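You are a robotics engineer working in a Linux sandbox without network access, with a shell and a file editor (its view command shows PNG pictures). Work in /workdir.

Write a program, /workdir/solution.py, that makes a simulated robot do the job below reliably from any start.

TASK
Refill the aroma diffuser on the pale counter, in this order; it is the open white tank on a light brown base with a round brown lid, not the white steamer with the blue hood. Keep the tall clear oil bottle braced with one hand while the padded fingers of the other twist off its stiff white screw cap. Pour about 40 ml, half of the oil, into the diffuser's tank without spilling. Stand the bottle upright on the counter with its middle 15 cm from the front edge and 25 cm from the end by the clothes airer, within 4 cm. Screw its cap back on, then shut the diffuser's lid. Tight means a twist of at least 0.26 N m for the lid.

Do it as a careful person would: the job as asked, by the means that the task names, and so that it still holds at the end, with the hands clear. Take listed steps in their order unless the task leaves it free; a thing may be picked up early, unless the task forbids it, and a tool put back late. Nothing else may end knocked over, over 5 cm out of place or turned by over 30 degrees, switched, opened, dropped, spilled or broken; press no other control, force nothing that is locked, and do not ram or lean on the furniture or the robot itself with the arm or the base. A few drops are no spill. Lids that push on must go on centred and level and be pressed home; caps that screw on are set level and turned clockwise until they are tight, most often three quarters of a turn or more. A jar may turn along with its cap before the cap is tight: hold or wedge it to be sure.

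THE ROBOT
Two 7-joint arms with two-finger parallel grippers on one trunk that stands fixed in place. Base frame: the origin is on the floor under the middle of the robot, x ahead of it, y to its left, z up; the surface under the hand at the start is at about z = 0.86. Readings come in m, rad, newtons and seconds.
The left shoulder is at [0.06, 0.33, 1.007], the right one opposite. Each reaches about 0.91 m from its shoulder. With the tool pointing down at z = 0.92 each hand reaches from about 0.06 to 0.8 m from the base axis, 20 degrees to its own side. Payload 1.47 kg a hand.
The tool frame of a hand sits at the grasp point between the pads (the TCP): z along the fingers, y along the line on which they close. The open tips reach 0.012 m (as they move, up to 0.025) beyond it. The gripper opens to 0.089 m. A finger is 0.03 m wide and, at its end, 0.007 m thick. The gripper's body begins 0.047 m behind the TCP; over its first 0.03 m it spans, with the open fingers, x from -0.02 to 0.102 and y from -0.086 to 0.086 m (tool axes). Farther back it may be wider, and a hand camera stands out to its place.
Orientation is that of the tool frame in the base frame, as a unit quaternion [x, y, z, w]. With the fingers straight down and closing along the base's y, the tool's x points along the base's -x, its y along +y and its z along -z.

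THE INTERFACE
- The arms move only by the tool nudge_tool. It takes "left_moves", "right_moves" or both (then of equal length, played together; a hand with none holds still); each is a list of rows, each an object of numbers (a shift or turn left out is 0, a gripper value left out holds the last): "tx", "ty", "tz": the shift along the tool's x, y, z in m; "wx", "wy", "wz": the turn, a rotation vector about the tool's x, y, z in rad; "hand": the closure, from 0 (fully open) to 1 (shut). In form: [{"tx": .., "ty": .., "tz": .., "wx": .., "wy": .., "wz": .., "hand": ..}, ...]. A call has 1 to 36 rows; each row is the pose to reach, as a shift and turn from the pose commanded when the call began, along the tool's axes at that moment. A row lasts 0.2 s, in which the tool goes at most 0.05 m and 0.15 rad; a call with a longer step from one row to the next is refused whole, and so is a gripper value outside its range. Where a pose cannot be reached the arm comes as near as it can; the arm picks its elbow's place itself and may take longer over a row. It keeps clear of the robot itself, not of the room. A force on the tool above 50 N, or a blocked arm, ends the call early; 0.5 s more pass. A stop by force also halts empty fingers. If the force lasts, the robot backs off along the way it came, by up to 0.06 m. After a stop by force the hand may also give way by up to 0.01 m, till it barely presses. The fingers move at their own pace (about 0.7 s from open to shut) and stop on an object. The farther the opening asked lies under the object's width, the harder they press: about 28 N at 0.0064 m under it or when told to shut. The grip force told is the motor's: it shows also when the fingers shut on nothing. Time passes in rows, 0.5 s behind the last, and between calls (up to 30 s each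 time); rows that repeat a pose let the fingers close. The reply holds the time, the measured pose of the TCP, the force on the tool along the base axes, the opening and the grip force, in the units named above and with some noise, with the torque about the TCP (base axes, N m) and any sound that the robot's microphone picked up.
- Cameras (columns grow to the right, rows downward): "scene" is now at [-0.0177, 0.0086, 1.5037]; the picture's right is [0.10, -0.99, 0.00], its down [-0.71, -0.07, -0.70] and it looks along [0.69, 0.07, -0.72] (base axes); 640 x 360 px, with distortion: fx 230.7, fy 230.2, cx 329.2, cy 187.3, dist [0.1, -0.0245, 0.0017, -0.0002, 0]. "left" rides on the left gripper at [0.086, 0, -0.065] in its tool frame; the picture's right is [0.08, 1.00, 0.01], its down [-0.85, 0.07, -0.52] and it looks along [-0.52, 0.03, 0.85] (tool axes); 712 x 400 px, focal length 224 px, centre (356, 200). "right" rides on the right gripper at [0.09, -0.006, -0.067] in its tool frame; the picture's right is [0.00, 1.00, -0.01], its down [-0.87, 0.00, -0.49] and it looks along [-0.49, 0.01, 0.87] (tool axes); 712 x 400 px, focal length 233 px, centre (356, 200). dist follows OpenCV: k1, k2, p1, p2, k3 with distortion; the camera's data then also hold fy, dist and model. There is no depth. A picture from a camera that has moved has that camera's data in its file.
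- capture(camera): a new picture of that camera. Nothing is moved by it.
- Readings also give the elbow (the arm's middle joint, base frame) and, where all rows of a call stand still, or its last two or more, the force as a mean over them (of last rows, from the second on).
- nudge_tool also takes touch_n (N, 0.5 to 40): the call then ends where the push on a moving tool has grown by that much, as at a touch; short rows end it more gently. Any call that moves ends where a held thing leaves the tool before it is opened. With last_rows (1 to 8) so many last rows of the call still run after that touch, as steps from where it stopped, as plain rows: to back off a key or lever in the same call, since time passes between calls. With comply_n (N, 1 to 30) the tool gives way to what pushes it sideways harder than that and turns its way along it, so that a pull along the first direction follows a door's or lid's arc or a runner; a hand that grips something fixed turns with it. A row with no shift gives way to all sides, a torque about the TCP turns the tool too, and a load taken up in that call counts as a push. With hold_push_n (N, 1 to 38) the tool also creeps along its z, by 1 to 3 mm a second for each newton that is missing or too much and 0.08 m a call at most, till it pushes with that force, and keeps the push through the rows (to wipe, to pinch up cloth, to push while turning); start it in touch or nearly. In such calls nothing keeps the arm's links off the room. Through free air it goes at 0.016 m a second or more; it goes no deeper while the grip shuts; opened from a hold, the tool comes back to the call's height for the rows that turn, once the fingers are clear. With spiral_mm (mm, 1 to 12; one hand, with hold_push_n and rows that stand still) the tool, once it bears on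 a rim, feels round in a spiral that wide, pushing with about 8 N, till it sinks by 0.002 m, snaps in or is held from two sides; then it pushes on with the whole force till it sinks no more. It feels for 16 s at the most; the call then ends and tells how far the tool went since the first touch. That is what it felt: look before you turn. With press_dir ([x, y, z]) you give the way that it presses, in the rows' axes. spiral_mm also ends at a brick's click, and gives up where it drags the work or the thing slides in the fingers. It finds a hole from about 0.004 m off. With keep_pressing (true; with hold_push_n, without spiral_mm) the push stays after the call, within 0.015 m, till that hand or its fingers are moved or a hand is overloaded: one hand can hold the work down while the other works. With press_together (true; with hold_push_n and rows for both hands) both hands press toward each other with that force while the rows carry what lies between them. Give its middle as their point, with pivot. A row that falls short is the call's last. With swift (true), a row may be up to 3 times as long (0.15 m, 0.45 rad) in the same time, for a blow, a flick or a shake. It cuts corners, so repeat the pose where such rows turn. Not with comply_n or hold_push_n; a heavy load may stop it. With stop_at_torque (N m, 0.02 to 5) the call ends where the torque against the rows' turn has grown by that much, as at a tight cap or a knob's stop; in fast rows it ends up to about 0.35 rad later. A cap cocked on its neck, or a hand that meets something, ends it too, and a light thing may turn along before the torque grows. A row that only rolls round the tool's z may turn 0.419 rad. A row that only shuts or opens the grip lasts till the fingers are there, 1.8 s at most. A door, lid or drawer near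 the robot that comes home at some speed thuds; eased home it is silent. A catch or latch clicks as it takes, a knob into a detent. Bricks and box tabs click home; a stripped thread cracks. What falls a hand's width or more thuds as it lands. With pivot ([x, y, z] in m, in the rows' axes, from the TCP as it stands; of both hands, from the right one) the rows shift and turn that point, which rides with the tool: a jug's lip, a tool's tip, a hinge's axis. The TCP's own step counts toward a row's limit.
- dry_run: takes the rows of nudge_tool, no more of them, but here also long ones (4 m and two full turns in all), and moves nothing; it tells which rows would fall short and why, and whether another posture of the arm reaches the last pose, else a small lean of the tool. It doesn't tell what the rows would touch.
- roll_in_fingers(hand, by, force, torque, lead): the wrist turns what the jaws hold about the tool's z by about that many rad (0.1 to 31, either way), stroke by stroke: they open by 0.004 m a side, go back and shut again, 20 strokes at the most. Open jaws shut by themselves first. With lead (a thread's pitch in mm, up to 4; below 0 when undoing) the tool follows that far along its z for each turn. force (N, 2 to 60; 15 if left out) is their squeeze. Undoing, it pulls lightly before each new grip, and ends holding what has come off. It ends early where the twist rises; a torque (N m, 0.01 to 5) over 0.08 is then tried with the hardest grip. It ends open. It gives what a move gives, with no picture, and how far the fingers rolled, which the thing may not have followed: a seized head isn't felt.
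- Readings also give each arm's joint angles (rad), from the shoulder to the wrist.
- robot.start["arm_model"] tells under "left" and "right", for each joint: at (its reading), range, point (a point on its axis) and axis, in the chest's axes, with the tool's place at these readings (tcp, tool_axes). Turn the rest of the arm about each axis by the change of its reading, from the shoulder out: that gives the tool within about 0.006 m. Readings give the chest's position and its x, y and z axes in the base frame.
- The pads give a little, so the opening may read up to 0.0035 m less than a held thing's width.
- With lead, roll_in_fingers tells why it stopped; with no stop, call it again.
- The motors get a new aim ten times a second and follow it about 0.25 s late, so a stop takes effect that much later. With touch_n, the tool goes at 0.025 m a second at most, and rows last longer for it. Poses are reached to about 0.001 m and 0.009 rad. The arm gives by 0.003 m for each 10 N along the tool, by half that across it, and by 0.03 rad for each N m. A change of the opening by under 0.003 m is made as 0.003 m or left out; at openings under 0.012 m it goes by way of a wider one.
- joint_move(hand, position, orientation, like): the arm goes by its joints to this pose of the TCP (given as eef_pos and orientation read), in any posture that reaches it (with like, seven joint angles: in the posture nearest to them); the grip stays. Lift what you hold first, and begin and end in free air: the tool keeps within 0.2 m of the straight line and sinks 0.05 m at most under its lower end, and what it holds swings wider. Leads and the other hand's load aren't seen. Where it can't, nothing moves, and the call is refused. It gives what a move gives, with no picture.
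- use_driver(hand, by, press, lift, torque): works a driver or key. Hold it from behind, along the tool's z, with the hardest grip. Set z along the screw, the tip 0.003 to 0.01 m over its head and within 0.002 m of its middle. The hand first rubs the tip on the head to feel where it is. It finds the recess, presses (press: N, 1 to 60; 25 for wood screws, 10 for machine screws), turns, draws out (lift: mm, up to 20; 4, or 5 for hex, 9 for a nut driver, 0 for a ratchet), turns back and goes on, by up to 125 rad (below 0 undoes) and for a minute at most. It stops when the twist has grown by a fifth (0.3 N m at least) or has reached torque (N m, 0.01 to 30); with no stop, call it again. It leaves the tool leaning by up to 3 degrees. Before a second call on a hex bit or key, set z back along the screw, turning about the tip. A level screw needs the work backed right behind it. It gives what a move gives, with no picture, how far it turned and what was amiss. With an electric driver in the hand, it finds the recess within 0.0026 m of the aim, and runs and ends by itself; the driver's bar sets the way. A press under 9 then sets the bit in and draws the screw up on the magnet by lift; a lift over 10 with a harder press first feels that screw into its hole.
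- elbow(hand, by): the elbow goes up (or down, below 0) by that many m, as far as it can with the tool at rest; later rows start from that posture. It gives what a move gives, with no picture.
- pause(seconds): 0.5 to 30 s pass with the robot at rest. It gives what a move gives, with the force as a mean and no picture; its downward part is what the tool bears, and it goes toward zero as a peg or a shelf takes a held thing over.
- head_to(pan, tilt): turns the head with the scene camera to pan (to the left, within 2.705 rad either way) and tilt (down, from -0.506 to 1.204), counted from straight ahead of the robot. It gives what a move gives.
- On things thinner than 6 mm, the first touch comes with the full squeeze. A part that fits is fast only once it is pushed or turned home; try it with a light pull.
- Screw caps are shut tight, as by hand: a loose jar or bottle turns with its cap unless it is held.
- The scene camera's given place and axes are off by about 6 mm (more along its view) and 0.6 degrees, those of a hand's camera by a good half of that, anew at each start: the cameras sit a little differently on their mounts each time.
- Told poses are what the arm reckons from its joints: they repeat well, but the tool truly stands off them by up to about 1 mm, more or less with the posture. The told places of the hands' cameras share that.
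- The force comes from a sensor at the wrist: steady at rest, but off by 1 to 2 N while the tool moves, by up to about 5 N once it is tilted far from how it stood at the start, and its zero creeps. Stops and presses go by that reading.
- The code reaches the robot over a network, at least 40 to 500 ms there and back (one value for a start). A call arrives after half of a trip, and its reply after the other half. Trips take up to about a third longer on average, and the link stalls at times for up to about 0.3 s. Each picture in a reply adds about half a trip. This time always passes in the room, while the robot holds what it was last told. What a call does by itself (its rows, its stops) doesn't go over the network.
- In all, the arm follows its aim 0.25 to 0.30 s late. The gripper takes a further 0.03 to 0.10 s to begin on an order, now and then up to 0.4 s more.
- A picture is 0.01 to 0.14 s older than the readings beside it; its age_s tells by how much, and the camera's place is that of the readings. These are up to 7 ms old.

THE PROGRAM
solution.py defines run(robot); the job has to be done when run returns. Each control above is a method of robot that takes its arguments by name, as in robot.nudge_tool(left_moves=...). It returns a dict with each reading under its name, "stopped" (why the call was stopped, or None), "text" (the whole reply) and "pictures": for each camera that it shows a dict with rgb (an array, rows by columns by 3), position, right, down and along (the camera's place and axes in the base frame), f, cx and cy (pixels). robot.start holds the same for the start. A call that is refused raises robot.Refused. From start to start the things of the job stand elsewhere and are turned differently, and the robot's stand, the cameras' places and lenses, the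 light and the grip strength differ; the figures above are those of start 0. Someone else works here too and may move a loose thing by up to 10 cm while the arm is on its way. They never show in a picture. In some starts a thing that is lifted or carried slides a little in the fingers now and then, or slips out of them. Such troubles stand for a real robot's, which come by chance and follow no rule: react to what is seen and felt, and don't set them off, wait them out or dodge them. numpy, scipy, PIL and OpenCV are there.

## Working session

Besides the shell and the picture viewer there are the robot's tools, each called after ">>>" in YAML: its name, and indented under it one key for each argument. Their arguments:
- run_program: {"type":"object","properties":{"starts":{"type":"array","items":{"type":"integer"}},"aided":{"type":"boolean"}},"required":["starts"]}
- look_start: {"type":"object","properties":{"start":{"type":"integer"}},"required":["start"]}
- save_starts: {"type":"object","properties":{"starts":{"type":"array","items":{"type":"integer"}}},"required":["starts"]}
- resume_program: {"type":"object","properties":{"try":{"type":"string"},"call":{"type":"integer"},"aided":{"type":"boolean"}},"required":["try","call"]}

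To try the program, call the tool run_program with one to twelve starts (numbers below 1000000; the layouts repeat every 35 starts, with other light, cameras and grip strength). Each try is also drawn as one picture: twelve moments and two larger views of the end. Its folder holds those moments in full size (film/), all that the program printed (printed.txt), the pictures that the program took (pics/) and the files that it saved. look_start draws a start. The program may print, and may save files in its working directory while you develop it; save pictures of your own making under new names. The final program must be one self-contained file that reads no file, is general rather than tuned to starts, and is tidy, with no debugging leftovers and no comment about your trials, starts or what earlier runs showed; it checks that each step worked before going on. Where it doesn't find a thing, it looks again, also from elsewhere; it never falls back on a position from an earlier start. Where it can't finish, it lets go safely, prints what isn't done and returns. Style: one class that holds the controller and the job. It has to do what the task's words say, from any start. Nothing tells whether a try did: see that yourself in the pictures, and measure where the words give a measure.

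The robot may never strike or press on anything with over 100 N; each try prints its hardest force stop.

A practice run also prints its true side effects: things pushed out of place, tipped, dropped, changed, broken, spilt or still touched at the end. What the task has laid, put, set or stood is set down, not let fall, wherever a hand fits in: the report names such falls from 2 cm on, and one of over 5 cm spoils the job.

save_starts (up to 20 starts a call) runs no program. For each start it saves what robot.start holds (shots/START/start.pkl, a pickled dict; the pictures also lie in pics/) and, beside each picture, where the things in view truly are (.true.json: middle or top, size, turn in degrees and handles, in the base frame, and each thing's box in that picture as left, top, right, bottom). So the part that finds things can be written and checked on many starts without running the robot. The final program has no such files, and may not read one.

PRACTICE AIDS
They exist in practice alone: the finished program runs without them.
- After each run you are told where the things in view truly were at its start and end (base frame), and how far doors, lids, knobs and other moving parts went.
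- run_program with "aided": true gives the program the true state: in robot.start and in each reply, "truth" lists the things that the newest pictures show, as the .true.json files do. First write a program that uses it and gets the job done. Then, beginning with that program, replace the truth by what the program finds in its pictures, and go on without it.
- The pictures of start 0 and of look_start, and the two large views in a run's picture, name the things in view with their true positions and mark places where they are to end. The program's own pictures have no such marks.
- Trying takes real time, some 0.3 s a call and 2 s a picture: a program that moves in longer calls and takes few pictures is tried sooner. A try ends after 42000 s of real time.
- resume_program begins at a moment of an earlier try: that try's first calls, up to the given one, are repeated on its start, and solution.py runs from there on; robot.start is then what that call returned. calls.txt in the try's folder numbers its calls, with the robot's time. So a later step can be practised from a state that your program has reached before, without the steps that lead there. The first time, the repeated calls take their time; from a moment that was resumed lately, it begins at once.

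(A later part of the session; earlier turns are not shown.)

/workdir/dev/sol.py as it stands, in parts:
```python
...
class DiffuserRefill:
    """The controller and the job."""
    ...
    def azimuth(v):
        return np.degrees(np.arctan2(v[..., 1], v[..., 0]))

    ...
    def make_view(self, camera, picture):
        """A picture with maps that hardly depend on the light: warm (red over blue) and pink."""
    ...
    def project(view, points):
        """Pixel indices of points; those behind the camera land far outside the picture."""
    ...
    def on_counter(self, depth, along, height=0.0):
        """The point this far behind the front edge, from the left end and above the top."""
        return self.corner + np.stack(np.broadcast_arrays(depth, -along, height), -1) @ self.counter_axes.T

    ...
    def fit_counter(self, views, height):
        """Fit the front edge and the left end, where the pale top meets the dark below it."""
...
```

View /workdir/runs/037_start3173/film.png

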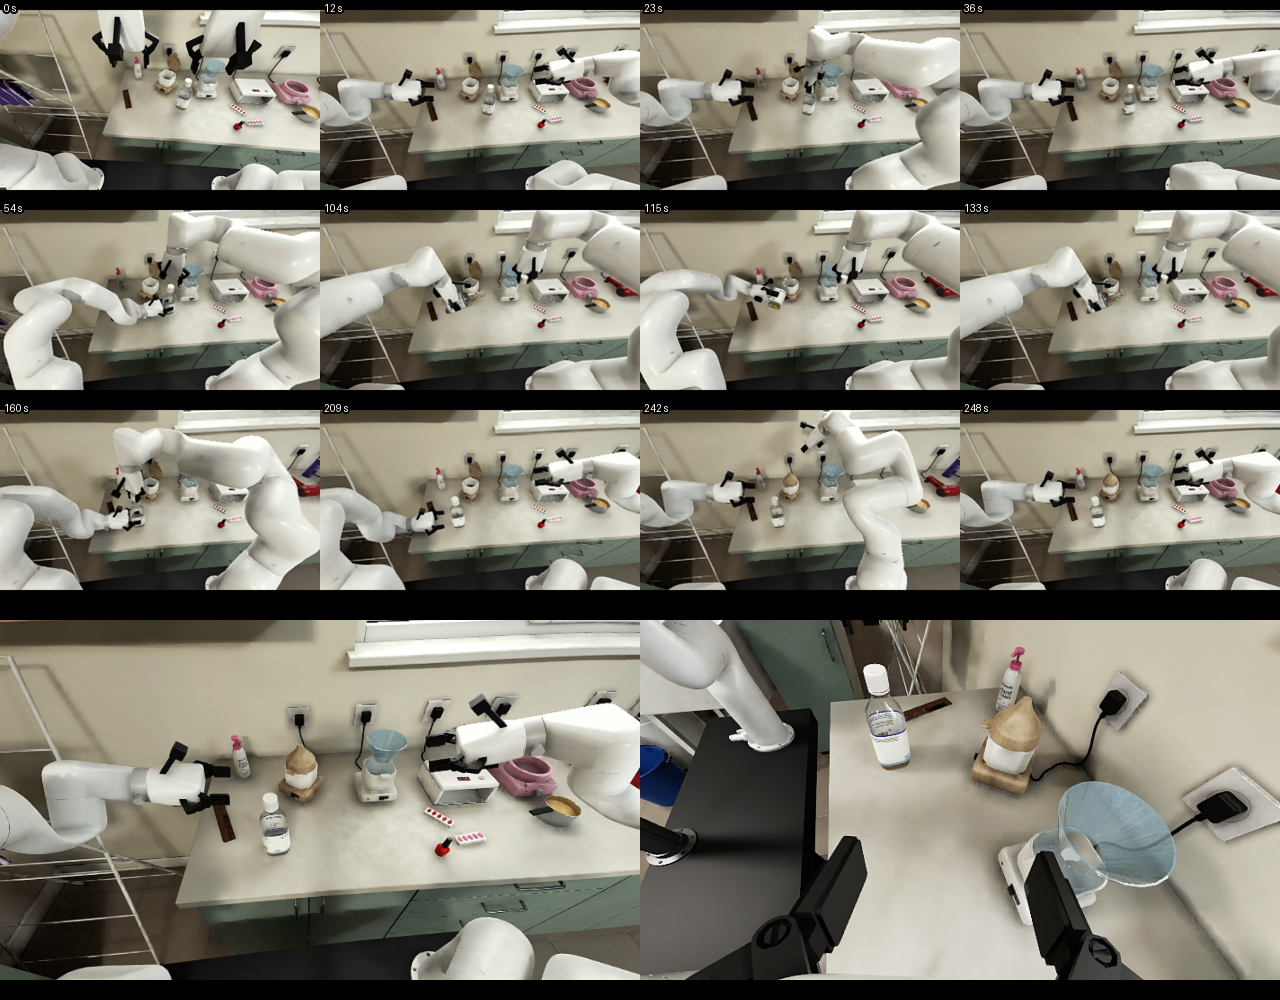

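View /workdir/view/ends.png

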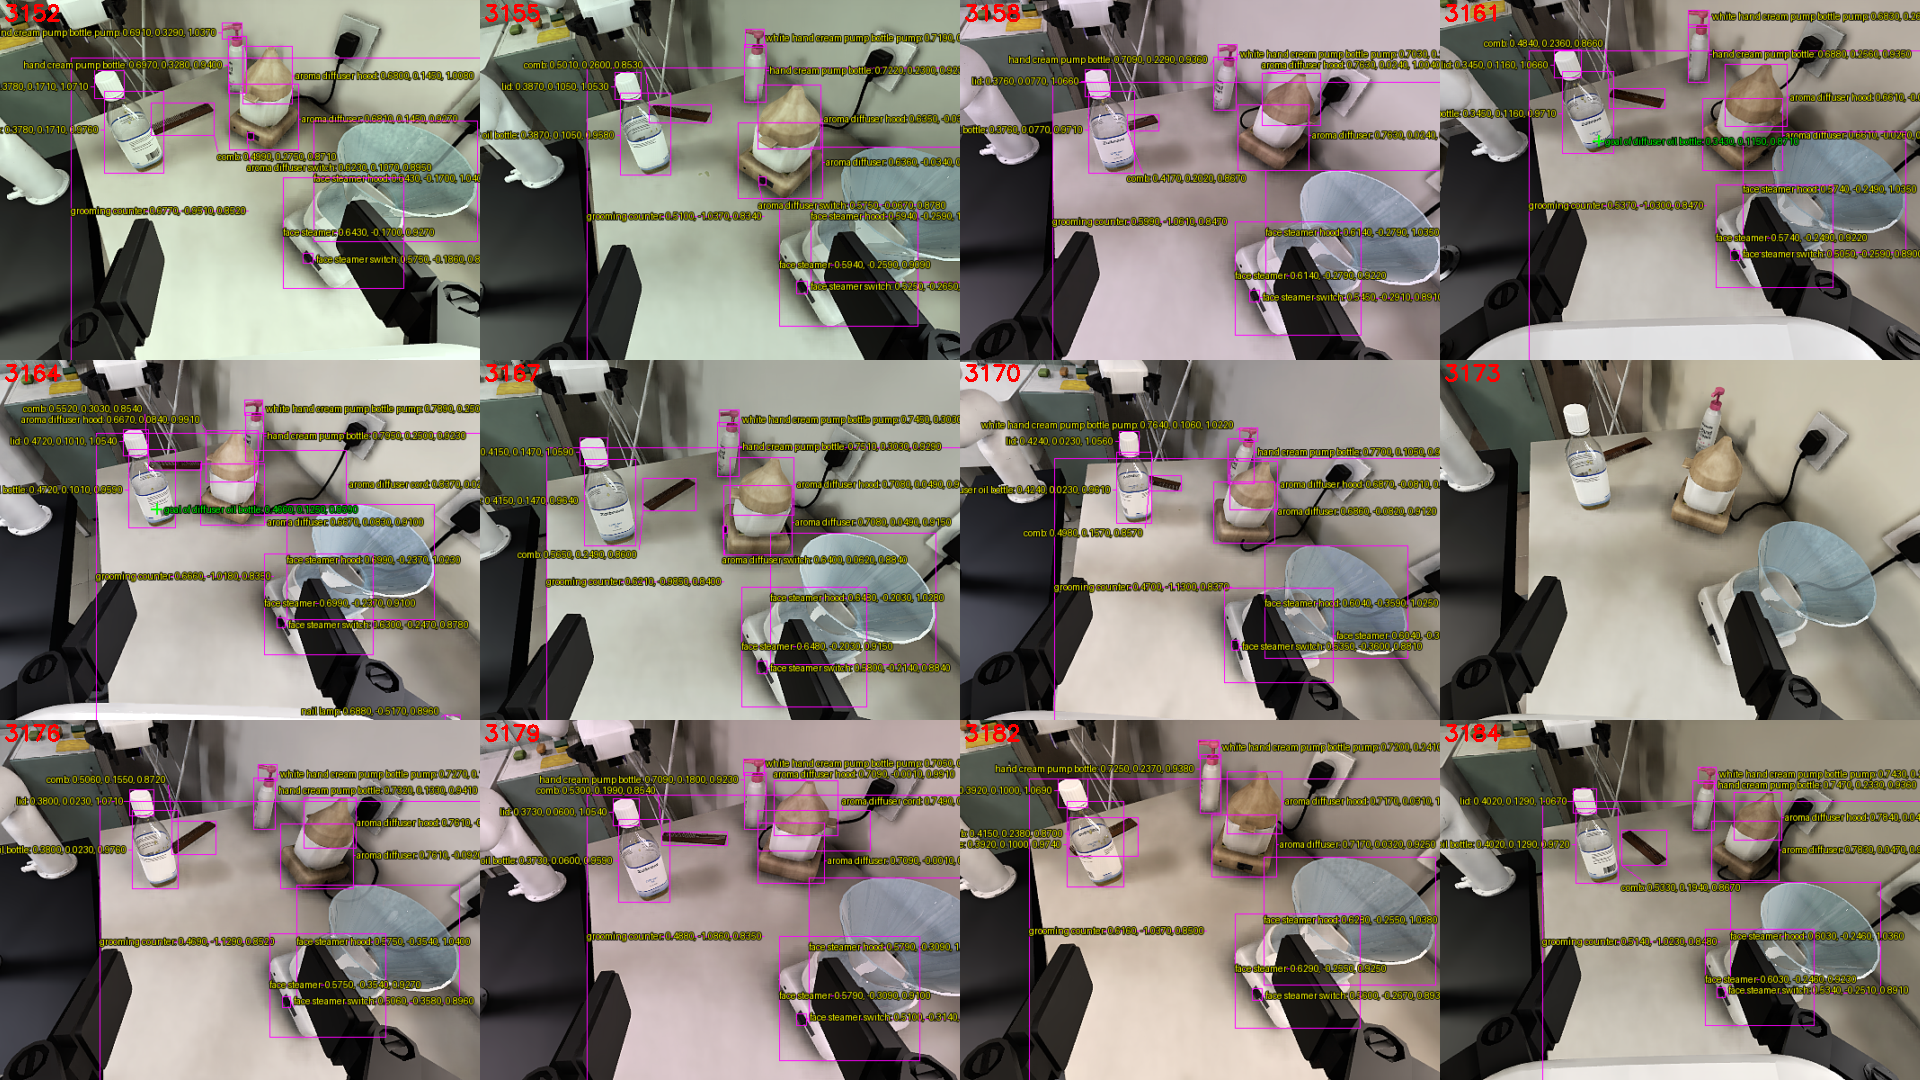

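View /workdir/runs/037_start3164/film.png

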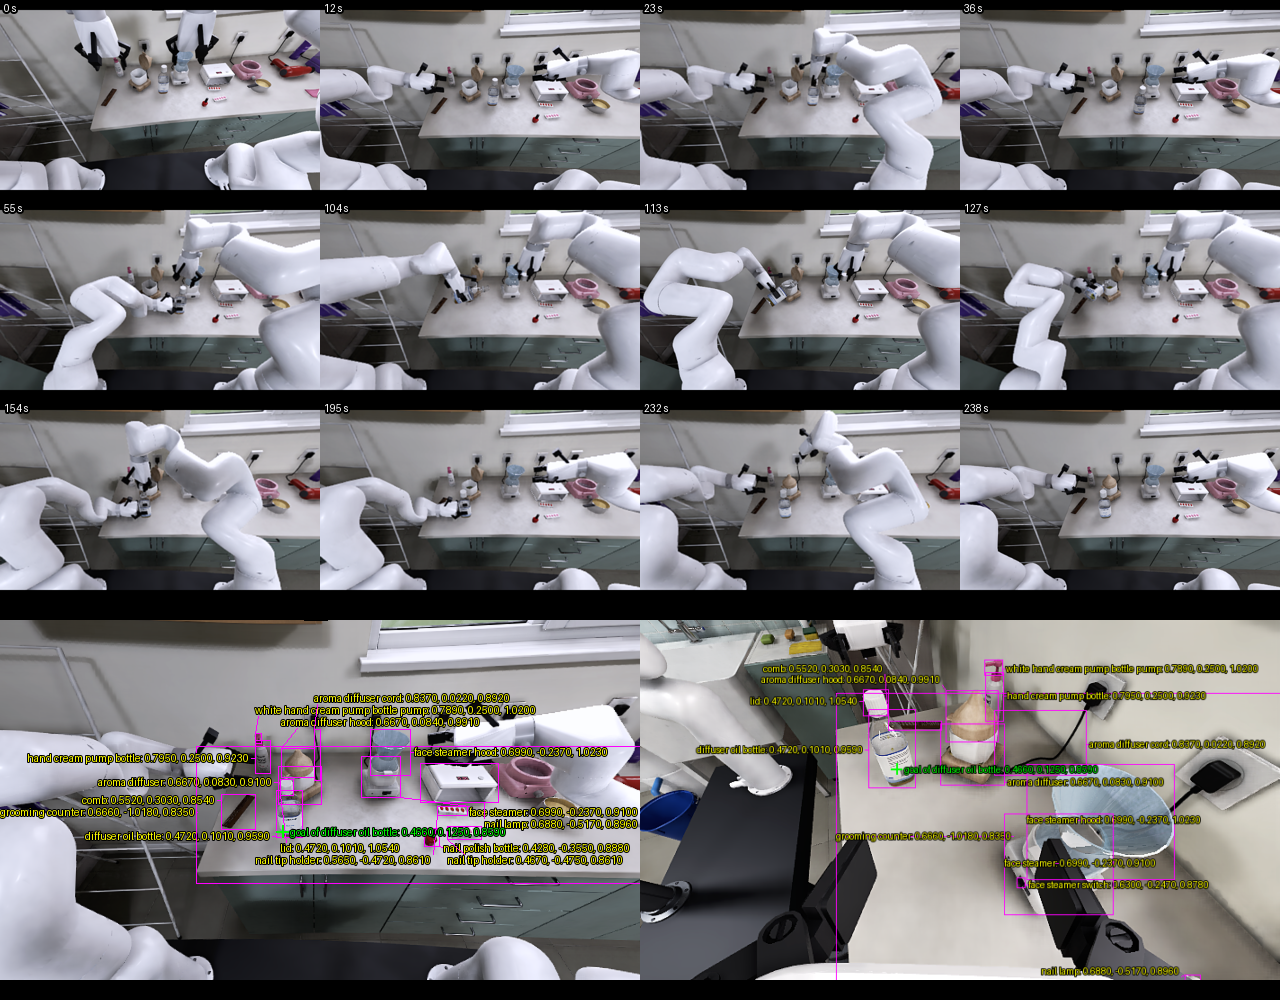

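```bash
cd /workdir; cat src/20_views.py src/30_room.py; ls runs/037_start3164/pics | head -40
```

```text
    # ------------------------------------------------------------------ pictures

    @staticmethod
    def camera_pose(picture):
        return np.array(picture["position"]), np.stack([picture["right"], picture["down"], picture["along"]], -1)

    def make_view(self, camera, picture):
        """A picture with maps that hardly depend on the light: warm (red over blue) and pink."""
        view = dict(picture, camera=camera)
        if camera in HANDS:
            view["tool"] = self.chain(self.camera_pose(picture), self.mounts[camera])
            view["position"] = picture["position"] + view["tool"][1] @ self.camera_shift[camera]
        rgb = cv2.GaussianBlur(picture["rgb"].astype(np.float32), (0, 0), 0.7)
        red, green, blue = cv2.split(np.log(rgb + 15))
        view["light"] = (red + green + blue) / 3
        view["lit"] = (rgb.max(2) > 45).astype(np.float32)
        usable = view["lit"] * (rgb.max(2) < 250)
        pale = (usable > 0) & (view["light"] > np.median(view["light"]))
        for name, tint in (("warm", red - blue), ("pink", (red + blue) / 2 - green)):
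            view["raw_" + name] = tint
            view[name] = (tint - (np.median(tint[pale]) if pale.any() else 0)) * usable
        return view

    def look(self, camera):
        return self.make_view(camera, self.robot.capture(camera=camera)["pictures"][camera])

    @staticmethod
    def project(view, points):
        """Pixel indices of points; those behind the camera land far outside the picture."""
        rays = points - view["position"]
        depth = np.maximum(rays @ view["along"], 1e-3)
        x, y = rays @ view["right"] / depth, rays @ view["down"] / depth
        if "dist" in view:
            k1, k2, p1, p2, k3 = view["dist"]
            rr = np.minimum(x * x + y * y, 3.0)
            gain = 1 + rr * (k1 + rr * (k2 + rr * k3))
            x, y = (x * gain + 2 * p1 * x * y + p2 * (rr + 2 * x * x),
                    y * gain + 2 * p2 * x * y + p1 * (rr + 2 * y * y))
        return np.stack([view["cx"] + view["f"] * x, view["cy"] + view.get("fy", view["f"]) * y], -1) - 0.5

    @staticmethod
    def sample(image, pixels):
        """Values of a map at pixel places, NaN outside it."""
        rows, columns = image.shape
        inside = np.all((pixels >= 0) & (pixels < [columns - 1, rows - 1]), -1)
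        x, y = np.moveaxis(np.where(inside[..., None], pixels, 0), -1, 0)
        i, j = y.astype(int), x.astype(int)
        upper = image[i, j] + (x - j) * (image[i, j + 1] - image[i, j])
        lower = image[i + 1, j] + (x - j) * (image[i + 1, j + 1] - image[i + 1, j])
        return np.where(inside, upper + (y - i) * (lower - upper), np.nan)

    def calibrate_camera(self, view):
        """Correct a hand camera's given place until it sees the edges of its dark fingers where they are."""
        hand = view["camera"]
        half = self.reading[hand + "_grip_width"] / 2
        sides = np.array([[1, 1, 1], [1, -1, 1]])[:, None]
        points = (np.vstack([np.linspace(a, b, 8) for a, b, _ in FINGER_EDGES]) + [0, half, 0]) * sides
        outward = np.repeat([way for _, _, way in FINGER_EDGES], 8, 0) * sides

        def contrast(shifts, gap):
            outer, inner = (self.sample(view["light"], self.project(
                view, self.place(view["tool"], points + side * outward - shifts[:, None, None]))) for side in (gap, -gap))
            return np.nan_to_num(np.tanh(outer - inner)).mean((1, 2))

        shifts = self.grid(*[np.arange(-0.012, 0.013, 0.003)] * 3)
        shift = shifts[contrast(shifts, 0.003).argmax()]
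        for gap in (0.002, 0.0007):
            shift, _ = self.search(lambda rows: contrast(rows, gap), shift, [gap] * 3, 6, 64)
        quality = contrast(shift[None], 0.0015)[0]
        if quality > 0.4:
            self.camera_shift[hand] = self.camera_shift[hand] + shift
            view["position"] = view["position"] + view["tool"][1] @ shift
        return quality

    def read(self, view, name, points):
        return np.nan_to_num(self.sample(view[name], self.project(view, points)))

    def edge_strength(self, view, points, ahead, blur):
        """From -1 to 1, how clearly an edge runs through each point toward the one just ahead of it."""
        if ("edges", blur) not in view:
            down, right = np.gradient(view["light"])
            squared = (right + 1j * down) ** 2
            view["edges", blur] = gaussian_filter(squared / (np.abs(squared) + 0.025 ** 2), blur)
        pixels = self.project(view, points)
        across = np.angle((self.project(view, ahead) - pixels) @ [1j, -1])
        return np.real(np.nan_to_num(self.sample(view["edges", blur], pixels)) * np.exp(-2j * across))

    def facing(self, view, places, offsets):
        """Points at offsets (toward the camera, across, up) from each place."""
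        toward = self.unit((view["position"] - places) * [1, 1, 0])
        axes = np.stack(np.broadcast_arrays(toward, np.cross(UP, toward), UP), -2)
        return places[:, None] + np.asarray(offsets, float) @ axes

    def spot_contrast(self, view, name, places, radius, limit):
        """How far a ball at each place stands out in a map from what is seen round it."""
        axes = self.frame(places - view["position"], np.array([0.0, 0.1, 1.0])).transpose(0, 2, 1)
        inner, outer = (np.clip(self.read(view, name, places[:, None] + self.outline(r, 0, count=10) @ axes) / limit,
                                -0.3, 1).mean(1) for r in (0.5 * radius, 1.9 * radius))
        return inner - 0.7 * outer

    # ------------------------------------------------------------------ finding the counter and its things

    def on_counter(self, depth, along, height=0.0):
        """The point this far behind the front edge, from the left end and above the top."""
        return self.corner + np.stack(np.broadcast_arrays(depth, -along, height), -1) @ self.counter_axes.T

    def counter_places(self, height=0.0, step=0.01):
        depth, along = self.grid(np.arange(0.06, 0.6, step), np.arange(0.05, 0.8, step)).T
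        return self.on_counter(depth, along, height)

    def fit_counter(self, views, height):
        """Fit the front edge and the left end, where the pale top meets the dark below it."""
        def contrasts(rows, gap):
            corner = np.c_[rows[:, :2], np.full(len(rows), height)]
            back, along = self.heading(rows[:, 2]), self.heading(rows[:, 2] - 90)
            sums = []
            for run, inward, length in ((along, back, 0.8), (back, along, 0.3), (-along, back, 0.12)):
                steps = []
                for view in views:
                    sees_side = np.sum((view["position"] - corner) * inward, -1, keepdims=True) < 0
                    edge = ((corner - COUNTER_THICKNESS * sees_side * UP)[:, None]
                            + np.linspace(0.01, length, 20)[:, None] * run[:, None])
                    inner, outer = (self.sample(view["light"], self.project(view, edge + side * inward[:, None]))
                                    for side in (gap, -gap))
                    steps.append(np.nan_to_num(np.tanh((inner - outer) / 0.6)).mean(1))
                sums.append(np.mean(steps, 0))
            return np.array([sums[0], sums[1] - 0.7 * np.maximum(sums[2], 0)])

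        rows = self.grid(np.arange(0.06, 0.44, 0.025), np.arange(0.15, 0.55, 0.025), np.arange(-15, 16, 3.0))
        best = rows[contrasts(rows, 0.025).sum(0).argmax()]
        for gap in (0.012, 0.004):
            best, _ = self.search(lambda r: contrasts(r, gap).sum(0), best, [gap, gap, 100 * gap], 6, 80)
        self.corner, self.counter_axes = np.array([best[0], best[1], height]), self.turn(UP, best[2])
        return contrasts(best[None], 0.008).min()

    def find_neighbours(self, views):
        """The tall things near the job as (place, radius, height): the blue hood and the pink pump."""
        found = []
        for name, limit, level, size, radius, height in (("warm", -0.22, 0.185, 0.05, 0.085, 0.24),
                                                         ("pink", 0.25, 0.14, 0.016, 0.035, 0.18)):
            def score(places):
                return np.mean([self.spot_contrast(view, name, places, size, limit) for view in views], 0)

            places = self.counter_places(level, 0.008)
            place, contrast = self.search(score, places[score(places).argmax()], [0.01] * 3, 6, 96)
            if contrast > 0.15:
                found.append((place, radius, height))
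        return found

    def diffuser_poses(self, state):
        """Poses of the diffuser's foot and its lid; the state is (x, y, z, yaw, lid angle, two tilts)."""
        body = state[:3], self.turn([state[5], state[6], 0]) @ self.turn(UP, state[3])
        return body, self.chain(body, (HINGE, self.turn([0, 1, 0], state[4])))

    def with_lid(self, angle):
        return np.r_[self.diffuser[:4], angle, self.diffuser[5:]]

    def lid_pose(self, angle):
        return self.diffuser_poses(self.with_lid(angle))[1]

    def diffuser_parts(self, state):
        """Corner points of base, tank, lid and tab."""
        body, lid = self.diffuser_poses(state)
        return [self.place(pose, part) for pose, part in zip((body, body, lid, lid), self.diffuser_shape)]

    def spot_diffuser(self, views):
        """Rough state of the open diffuser: a white tank on a brown base, beside a raised brown lid."""
        places, lid = self.counter_places(), self.counter_places(0.17)
        parts = ((1.0, [(0.066, y, 0.025) for y in (-0.035, -0.012, 0.012, 0.035)]
                  + [(0.02, y, 0.035) for y in (-0.064, 0.064)]),
                 (-0.6, [(0.05, y, z) for y in (-0.03, 0, 0.03) for z in (0.07, 0.1)]),
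                 (-0.6, [(0.105, y, 0) for y in (-0.04, 0, 0.04)] + [(0.02, y, 0.02) for y in (-0.105, 0.105)]))
        body = np.mean([sum(weight * np.clip(self.read(view, "warm", self.facing(view, places, offsets)) / 0.25,
                                             -0.3, 1).mean(1) for weight, offsets in parts) for view in views], 0)
        raised = np.mean([self.spot_contrast(view, "warm", lid, 0.045, 0.25) for view in views], 0)
        bodies, lids = np.argsort(-body)[:150], np.argsort(-raised)[:300]
        apart = places[lids] - places[bodies, None]
        total = body[bodies, None] + raised[lids] - ((np.linalg.norm(apart, axis=-1) - 0.082) / 0.04) ** 2
        i, j = np.unravel_index(total.argmax(), total.shape)
        return np.array([*places[bodies[i]], self.azimuth(apart[i, j]), 90, 0, 0])

    def fit_diffuser(self, views, state, rounds=2):
        """Refine the diffuser's state by matching its drawn shape to the warm maps; gives it and the match."""
        patches = []
        for view in views:
            pixels = self.project(view, np.vstack(self.diffuser_parts(state)))
            pad = 0.15 * np.ptp(pixels, axis=0).max()
            limit = view["warm"].shape[::-1]
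            low, high = (np.clip(p, 0, limit).astype(int) for p in (pixels.min(0) - pad, pixels.max(0) + pad))
            if np.min(high - low) < 20:
                continue
            size = np.round((high - low) * 170 / np.max(high - low)).astype(int)
            warm, lit = (cv2.resize(view[name][low[1]:high[1], low[0]:high[0]], tuple(size.tolist()))
                         for name in ("warm", "lit"))
            warm = np.clip(warm, -0.12, 0.35)
            warm = (warm - np.sum(warm * lit) / (lit.sum() + 1)) * lit
            weight = 0.3 if view["camera"] == "scene" else 1.0
            patches.append((view, low, size / (high - low), warm / (np.linalg.norm(warm) + 1e-6), lit, weight))

        def match(trial):
            parts, total = self.diffuser_parts(trial), 0.0
            ends = np.cumsum([len(part) for part in parts])[:-1]
            for view, low, zoom, warm, lit, weight in patches:
                pixels = (self.project(view, np.vstack(parts)) - low + 0.5) * zoom - 0.5
                drawn = np.zeros_like(warm)
                for corners, tint in zip(np.split(np.clip(pixels * 16, -3e4, 3e4).astype(np.int32), ends),
                                         (1.0, -0.3, 1.0, 1.0)):
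                    cv2.fillConvexPoly(drawn, cv2.convexHull(corners), tint, shift=4)
                drawn *= lit
                power = np.vdot(drawn, drawn) - drawn.sum() ** 2 / (lit.sum() + 1)
                total += weight * np.vdot(drawn, warm) / np.sqrt(power + 1)
            return total / (sum(patch[-1] for patch in patches) + 1e-9)

        def cost(steps):
            trial = state + steps * scale
            tilt = np.hypot(*trial[5:])
            return (-match(trial) + 0.008 * tilt + level_weight * (trial[2] - self.corner[2] - 0.0012 * tilt) ** 2
                    + 0.002 * (trial[4] - np.clip(trial[4], 0, LID_OPEN)) ** 2)

        scale, level_weight = np.array([0.01, 0.01, 0.006, 12, 10, 2, 2]), 1000 if self.height_known else 20
        for _ in range(rounds):
            simplex = np.vstack([np.zeros(7), -np.eye(7)])
            fit = minimize(cost, simplex[0], method="Nelder-Mead",
                           options=dict(initial_simplex=simplex, maxfev=220, xatol=0.03, fatol=1e-4))
            state, scale = state + fit.x * scale, -0.6 * scale
        return state, match(state)

000_left.json
000_left.png
000_right.json
000_right.png
000_scene.json
000_scene.png
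007_scene.json
007_scene.png
008_left.json
008_left.png
009_right.json
009_right.png
010_left.json
010_left.png
011_scene.json
011_scene.png
012_right.json
012_right.png
014_left.json
014_left.png
015_scene.json
015_scene.png
016_right.json
016_right.png
027_left.json
027_left.png
028_scene.json
028_scene.png
029_right.json
029_right.png
031_left.json
031_left.png
034_left.json
034_left.png
036_left.json
036_left.png
040_left.json
040_left.png
052_left.json
052_left.png
```

```bash
cd /workdir; cat dev/base.py | head -70; cat runs/037_start3164/pics/007_scene.json | head -c 700; echo; cut -c1-140 runs/037_start3164/calls.txt | head -14
```

```text
import numpy as np, pickle, os
from scipy.spatial.transform import Rotation as Rot
def frame(z,x):
    z=np.array(z,float); z/=np.linalg.norm(z); x=np.array(x,float); x-=z*(x@z); x/=np.linalg.norm(x)
    return np.column_stack([x,np.cross(z,x),z])
class B:
    def __init__(s,robot):
        s.r=robot; s.last=robot.start; s.cmd={h:s.pose(h) for h in('left','right')}; s.n=0
    def pose(s,h): return np.array(s.last[h+'_eef_pos']),Rot.from_quat(s.last[h+'_orientation']).as_matrix()
    def rows(s,h,poses,v=0.04,w=0.12,hand=None):
        p0,R0=s.cmd[h]; pa,Ra=p0,R0; out=[]
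        for p,R in poses:
            p=np.array(p,float); rv=Rot.from_matrix(Ra.T@R).as_rotvec()
            n=max(1,int(np.ceil(max(np.linalg.norm(p-pa)/v,np.linalg.norm(rv)/w))))
            for k in range(1,n+1): out.append((pa+(p-pa)*k/n,Ra@Rot.from_rotvec(rv*k/n).as_matrix()))
            pa,Ra=p,R
        return out
    def go(s,h,p,R=None,v=0.04,w=0.12,hand=None,hold=0,**kw):
        if R is None: R=s.cmd[h][1]
        return s.play(h,s.rows(h,[(p,R)],v,w)+[(np.array(p,float),R)]*hold,hand,**kw)
    def play(s,h,path,hand=None,**kw):
        while path:
            part,path=path[:36],path[36:]; p0,R0=s.cmd[h]; rows=[]
            for p,R in part:
                t=R0.T@(p-p0); w=Rot.from_matrix(R0.T@R).as_rotvec()
                r=dict(zip(('tx','ty','tz','wx','wy','wz'),map(float,[*t,*w])))
                if hand is not None: r['hand']=hand
                rows.append(r)
            s.last=s.r.nudge_tool(**{h+'_moves':rows},**kw)
            s.cmd[h]=part[-1]
            pm,Rm=s.pose(h); e=np.linalg.norm(pm-part[-1][0]); a=Rot.from_matrix(Rm.T@part[-1][1]).magnitude()
            if s.last['stopped'] or e>0.005 or a>0.03:
                print('!!',h,s.last['stopped'],round(e,4),round(a,3)); s.cmd[h]=(pm,Rm); break
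        return s.last
    def jm(s,h,p,R,**kw):
        s.last=s.r.joint_move(hand=h,position=[float(x) for x in p],orientation=[float(x) for x in Rot.from_matrix(R).as_quat()],**kw)
        s.cmd[h]=(np.array(p,float),R); return s.last
    def grip(s,h,c,n=1):
        s.last=s.r.nudge_tool(**{h+'_moves':[{'hand':c}]*n}); return s.last
    def cap(s,c,tag=''):
        r=s.r.capture(camera=c); s.n+=1
        pickle.dump({k:v for k,v in r.items()},open(f'c{s.n:02d}_{c}_{tag}.pkl','wb')); return r
    def show(s,h,t=''):
        l=s.last; print(t,l['time_s'],h,l[h+'_eef_pos'],'F',l[h+'_wrist_force'],'T',l[h+'_ft_torque'],'w',l[h+'_grip_width'],l[h+'_grasp_force'],'q',l[h+'_joint angles'],l['stopped'])
def truth(r): return {t['name']:t for t in r['truth']}
def brief(r):
    return ' | '.join(l for l in r['text'].split('\n') if not any(l.startswith(k) for k in('chest','head','left_el','right_el')))
def uv(deg): return np.array([np.cos(np.radians(deg)),np.sin(np.radians(deg)),0])
UP=np.array([0,0,1.])
def rot(ax,deg): return Rot.from_rotvec(np.array(ax,float)/np.linalg.norm(ax)*np.radians(deg)).as_matrix()
def extra(r): return [l for l in r['text'].split('\n') if not l.startswith(('left_','right_','time','chest','head','left joints','right joints'))]
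def tr(b,names,c='scene'):
    T=truth(b.cap(c))
    for n in names:
        t=T.get(n); print('   ',n,t and {k:t[k] for k in('centre','yaw','tilt','now') if k in t})
    return T
{"position": [-0.0155, 0.0022, 1.502], "right": [0.0261, -0.9997, 0.0], "down": [-0.7158, -0.0187, -0.6981], "along": [0.6978, 0.0182, -0.716], "f": 233.8, "cx": 314.3, "cy": 181.2, "fy": 233.7, "dist": [0.1, -0.0201, -0.001, -0.0005, 0], "model": "radial", "age_s": 0.041}
1 5.1 s nudge_tool
2 9.7 s nudge_tool
3 10.7 s elbow
4 11.8 s head_to
5 11.9 s capture
6 12.0 s capture
7 12.2 s capture
8 13.0 s capture
9 13.1 s capture
10 13.3 s capture
11 17.9 s nudge_tool
12 17.9 s capture
13 18.1 s capture
14 18.2 s capture
```

```bash
cd /workdir; cat > dev/t41.py <<'EOF'
# replay counter fit from unaided runs
import sys,glob,json,numpy as np,cv2,importlib.util,os
from PIL import Image
sys.path.insert(0,'/workdir/dev')
import sol
def load(p):
    d=json.load(open(p[:-4]+'.json')); d={k:(np.array(v) if isinstance(v,list) else v) for k,v in d.items()}
    d['rgb']=np.array(Image.open(p).convert('RGB')); return d
def views_of(run):
    fs=sorted(glob.glob(f'/workdir/runs/{run}/pics/*.png'))[:6]
    s=sol.DiffuserRefill.__new__(sol.DiffuserRefill); s.random=np.random.default_rng(0)
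    pics=[(os.path.basename(f)[4:-4],load(f)) for f in fs]
    s.camera_shift={h:np.zeros(3) for h in sol.HANDS}; s.mounts={h:(np.zeros(3),np.eye(3)) for h in sol.HANDS}
    return s,[s.make_view(*p) for p in pics]
def draw(s,views,extra=None):
    ims=[]
    for v in views:
        im=cv2.resize(v['rgb'][...,::-1].copy(),None,fx=1.5,fy=1.5)
        for z,col in((0,(0,0,255)),(-sol.COUNTER_THICKNESS,(255,0,0))):
            pts=np.vstack([s.on_counter(np.linspace(0,.4,21),0,z),s.on_counter(0,np.linspace(0,.8,30),z)])
            for p in s.project(v,pts):
                if np.abs(p).max()<3000: cv2.circle(im,tuple(np.round((p+.5)*1.5).astype(int).tolist()),1,col,-1)
        ims.append(cv2.resize(im,(960,540)))
    return np.vstack([np.hstack(ims[i:i+2]) for i in (0,2,4)])
if __name__=='__main__':
    for run in sys.argv[1:]:
        s,views=views_of(run)
        for h in (0.85,0.86,0.87):
            q=s.fit_counter(views,h); print(run,h,'goal',s.on_counter(*sol.GOAL).round(3),'yaw',round(s.azimuth(s.counter_axes[:,0]),1),'q',round(q,2))
        s.fit_counter(views,0.86)
        cv2.imwrite('/workdir/view/counter.png',draw(s,views))
EOF
python dev/t41.py 037_start3164
```

```text
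037_start3164 0.85 goal [0.468 0.127 0.85 ] yaw 2.1 q 0.12
037_start3164 0.86 goal [0.473 0.106 0.86 ] yaw 1.6 q 0.26
037_start3164 0.87 goal [0.474 0.095 0.87 ] yaw 1.5 q 0.22
```

View /workdir/view/counter.png

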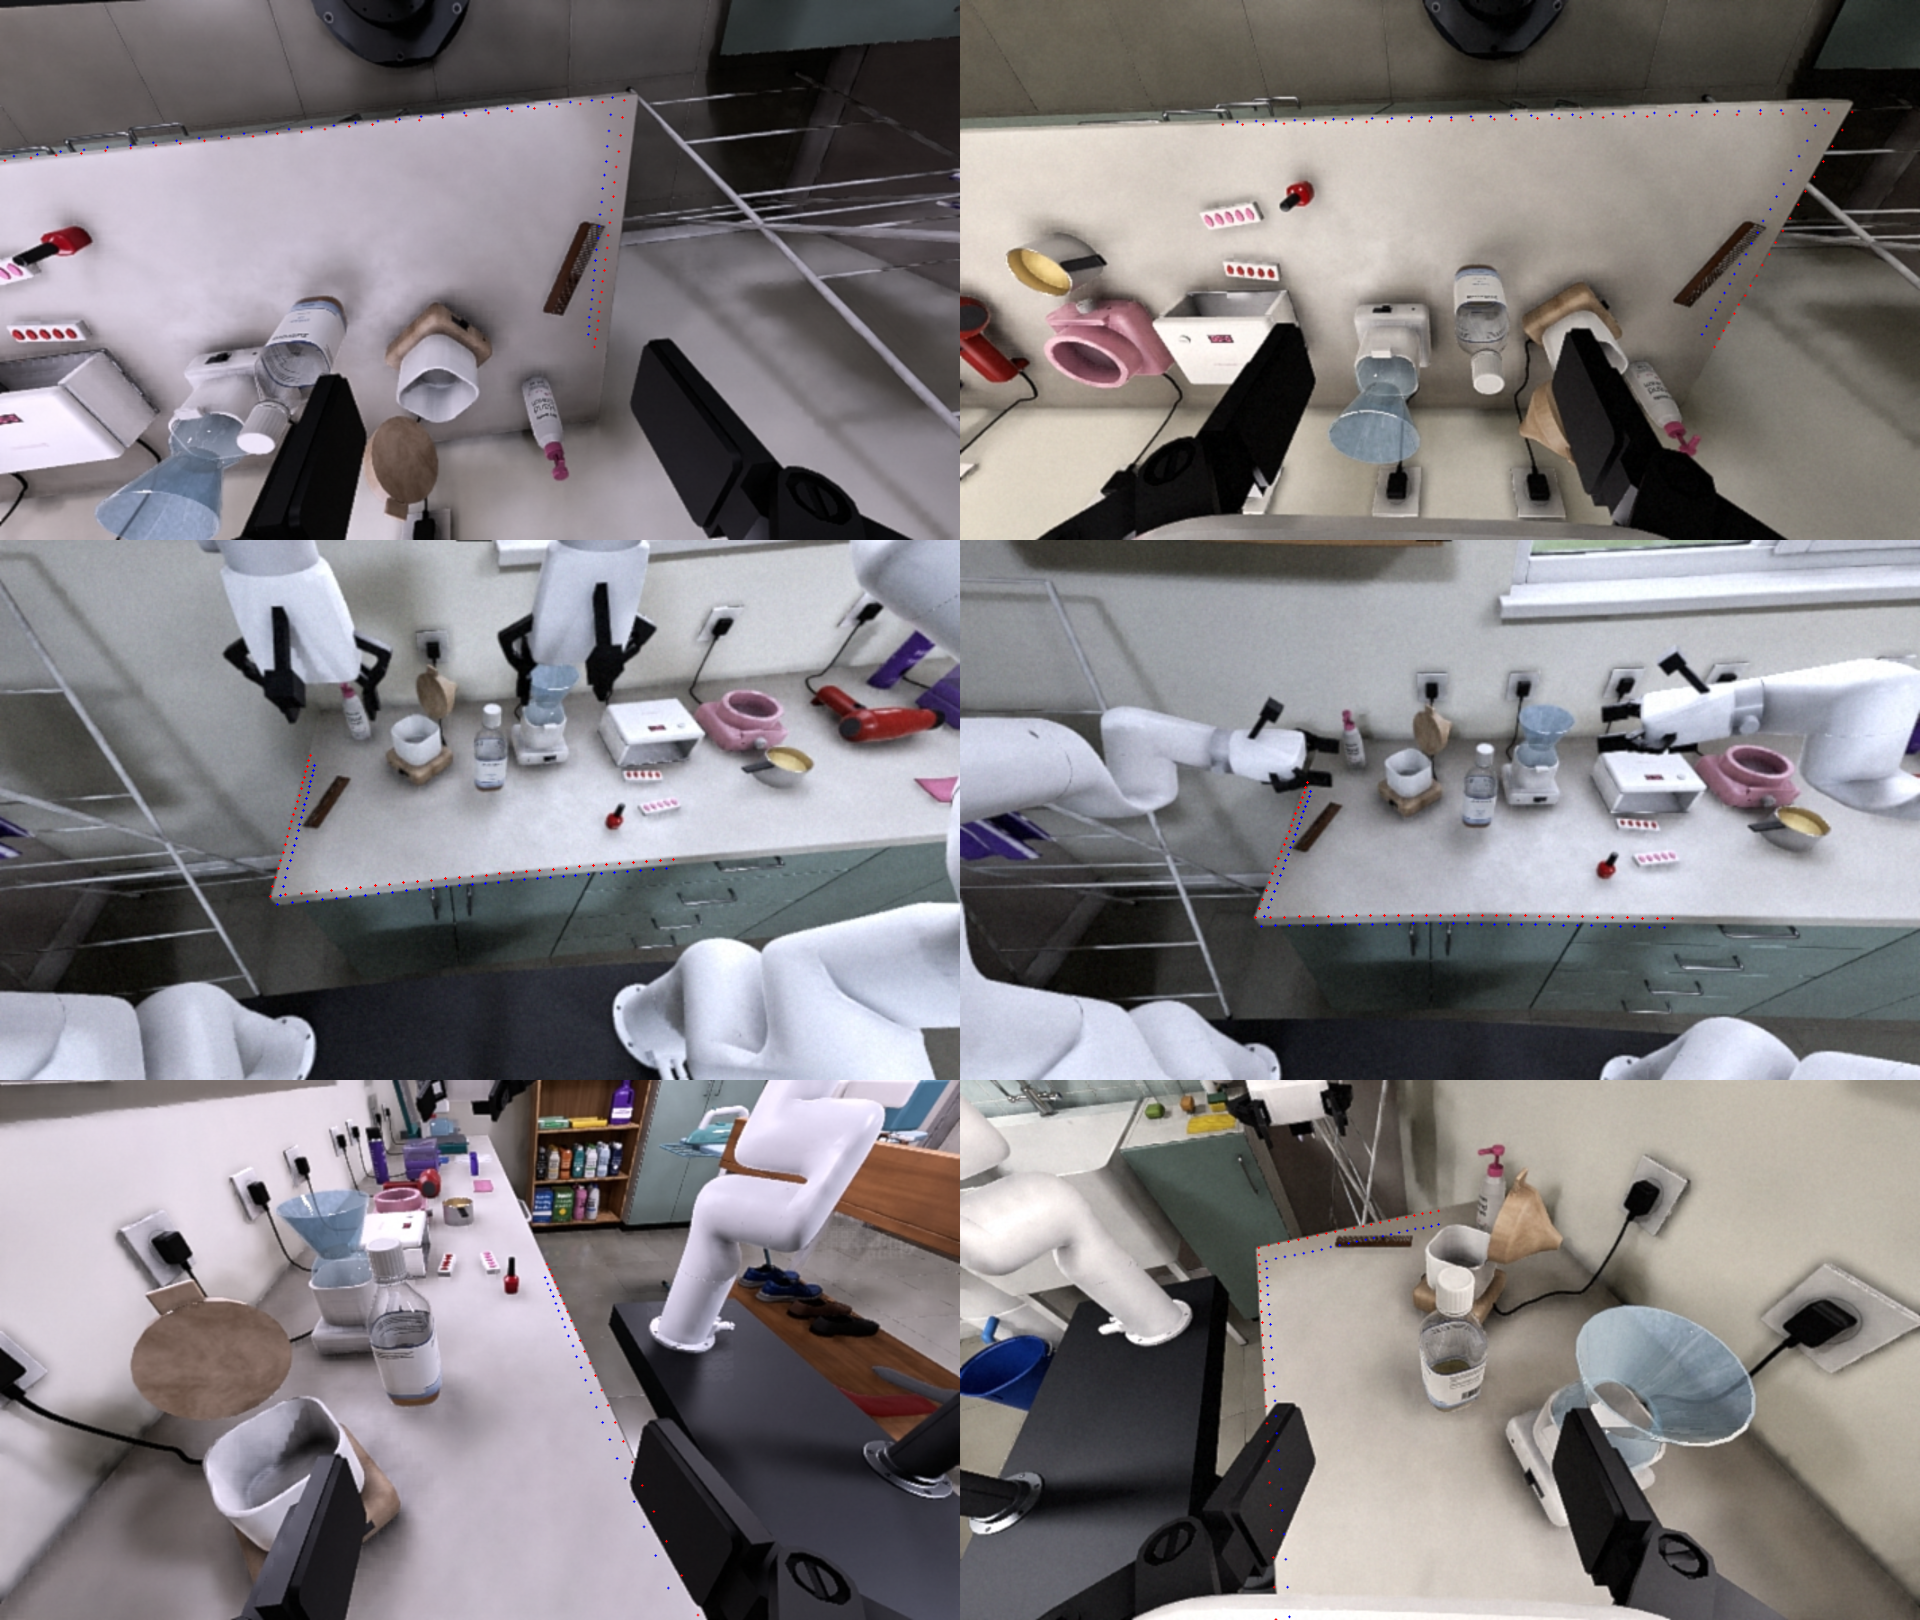

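```bash
cd /workdir; ls shots | tr '\n' ' '; ls shots/14 shots/14/pics; python - <<'EOF'
import json,pickle
d=json.load(open('/workdir/shots/14/pics/000_scene.true.json'))
print(type(d)); 
for t in (d if isinstance(d,list) else d.get('things',d)):
    if 'counter' in str(t) or 'goal' in str(t): print(t)
s=pickle.load(open('/workdir/shots/14/start.pkl','rb')); print(s['left_eef_pos'],s['pictures']['left']['position'])
print(json.load(open('/workdir/runs/037_start3164/pics/000_left.json')))
EOF
```

```text
0 1 10 11 12 13 14 15 16 17 18 19 2 20 21 22 23 24 25 26 27 28 29 3 30 31 32 33 34 35 36 38 4 5 6 7 70 73 8 9 shots/14:
pics
start.pkl

shots/14/pics:
000_left.json
000_left.png
000_left.true.json
000_right.json
000_right.png
000_right.true.json
000_scene.json
000_scene.png
000_scene.true.json
<class 'dict'>
{'name': 'grooming counter', 'centre': [0.666, -1.018, 0.835], 'size': [2.8, 0.62, 0.035], 'yaw': 92.0, 'tilt': 0, 'foot_top_z': [0.817, 0.852], 'box': [202, 77, 629, 237]}
[0.2864, 0.1434, 1.2805] [0.1926 0.1406 1.3491]
{'position': [0.2773, 0.1395, 1.3023], 'right': [0.0531, 0.9947, 0.0888], 'down': [0.8622, -0.0905, 0.4985], 'along': [0.5038, 0.05, -0.8623], 'f': 252.7, 'cx': 356.0, 'cy': 200.0, 'age_s': 0.02}
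```

```bash
cd /workdir; cat > dev/t42.py <<'EOF'
import sys,glob,json,numpy as np,os,time
sys.path.insert(0,'/workdir/dev')
import sol
from t41 import *
def counter(l):
    for f in glob.glob(f'/workdir/shots/{l}/pics/*.true.json'):
        d=json.load(open(f))
        for t in d.get('things',[]):
            if t['name']=='grooming counter': return t
E=[]
for run in sorted(glob.glob('/workdir/runs/02[89]_*')+glob.glob('/workdir/runs/037_*')):
    run=os.path.basename(run); n=int(run.split('start')[1]); t=counter(n%35)
    if not t: print(run,'no truth'); continue
    a=np.radians(t['yaw']); top=t['foot_top_z'][1]
    s,views=views_of(run); e=[]
    for h in (0.86,top):
        t0=time.process_time(); q=s.fit_counter(views,h); dt=time.process_time()-t0
        d=s.on_counter(*sol.GOAL)[:2]-t['centre'][:2]
        e+=[1.4-d@[np.cos(a),np.sin(a)]-.25,.31+d@[np.sin(a),-np.cos(a)]-.15,q/1000]
    E.append(e); print(run,top,(1000*np.array(e)).round(2),round(dt,1))
E=1000*np.array(E); print('rms',np.sqrt((E**2).mean(0)).round(1),'max',np.abs(E).max(0).round(1))
EOF
python dev/t42.py
```

```text
028_start1050 0.86 [3.18 0.58 0.54 3.24 0.49 0.54] 0.3
028_start1053 no truth
028_start1056 0.862 [1.06 1.81 0.36 2.92 1.97 0.35] 0.3
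028_start1059 0.862 [ 1.91 -3.36  0.54  3.64 -3.82  0.52] 0.3
028_start1062 0.863 [2.92 3.91 0.5  5.65 4.15 0.5 ] 0.3
028_start1065 0.852 [ 7.9  -4.11  0.26  1.82 -0.46  0.25] 0.3
028_start1068 0.869 [-1.85 -4.89  0.42  2.84 -6.41  0.5 ] 0.3
028_start1071 0.863 [ 2.9  -4.29  0.57  4.73 -4.31  0.57] 0.3
028_start1074 0.859 [-1.51  1.85  0.53 -1.76  1.74  0.51] 0.3
028_start1077 0.867 [-2.99 -7.27  0.52  0.75 -8.83  0.57] 0.3
028_start1080 0.863 [-3.41  3.91  0.56 -1.21  3.81  0.57] 0.3
028_start1083 0.858 [4.51 0.44 0.49 2.31 0.8  0.49] 0.3
029_start2101 0.868 [-2.9   0.16  0.48  2.67  0.06  0.56] 0.3
029_start2104 0.862 [-3.56 -5.92  0.35 -1.64 -5.61  0.35] 0.3
029_start2107 0.858 [ 9.35 -3.64  0.39  3.51 -1.87  0.38] 0.3
029_start2110 0.857 [5.69 0.67 0.58 3.05 0.53 0.54] 0.3
029_start2113 0.853 [ 7.71 -6.81  0.48  4.49 -7.27  0.49] 0.3
029_start2116 0.858 [  7.33 -12.12   0.42   6.45 -11.94   0.39] 0.3
029_start2119 0.868 [-5.25 -4.05  0.34  1.05 -4.64  0.38] 0.3
029_start2122 0.867 [-0.95 -4.77  0.44  2.71 -2.15  0.45] 0.3
029_start2125 no truth
029_start2128 0.86 [-1.22  7.6   0.63 -0.94  7.55  0.63] 0.3
029_start2131 0.867 [ 0.84 -1.1   0.43  6.34 -2.29  0.32] 0.3
029_start2134 0.865 [-5.05  2.71  0.46 -2.    1.99  0.51] 0.3
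037_start3152 0.869 [-6.74  0.2   0.33 -2.08  2.22  0.42] 0.3
037_start3155 0.852 [ 5.73 -3.28  0.39  1.88 -3.34  0.43] 0.3
037_start3158 0.865 [-3.38 -4.02  0.5   1.49 -4.1   0.5 ] 0.3
037_start3161 0.864 [-7.28  6.44  0.38 -4.58  6.93  0.36] 0.3
037_start3164 0.852 [19.73  6.67  0.26  8.92  2.17  0.21] 0.3
037_start3167 0.858 [ 9.   -7.85  0.42  7.43 -7.79  0.42] 0.3
037_start3170 0.855 [-0.46  6.74  0.53 -2.85  5.98  0.49] 0.3
037_start3173 no truth
037_start3176 0.87 [ 0.68 11.04  0.49  5.57 12.65  0.46] 0.3
037_start3179 0.852 [5.03 5.28 0.36 1.18 5.54 0.4 ] 0.3
037_start3182 0.868 [-3.84 10.05  0.45  2.05 13.35  0.52] 0.3
037_start3184 0.865 [3.26 7.86 0.55 6.68 8.87 0.53] 0.3
rms [5.8 5.6 0.5 3.9 5.9 0.5] max [19.7 12.1  0.6  8.9 13.4  0.6]
```

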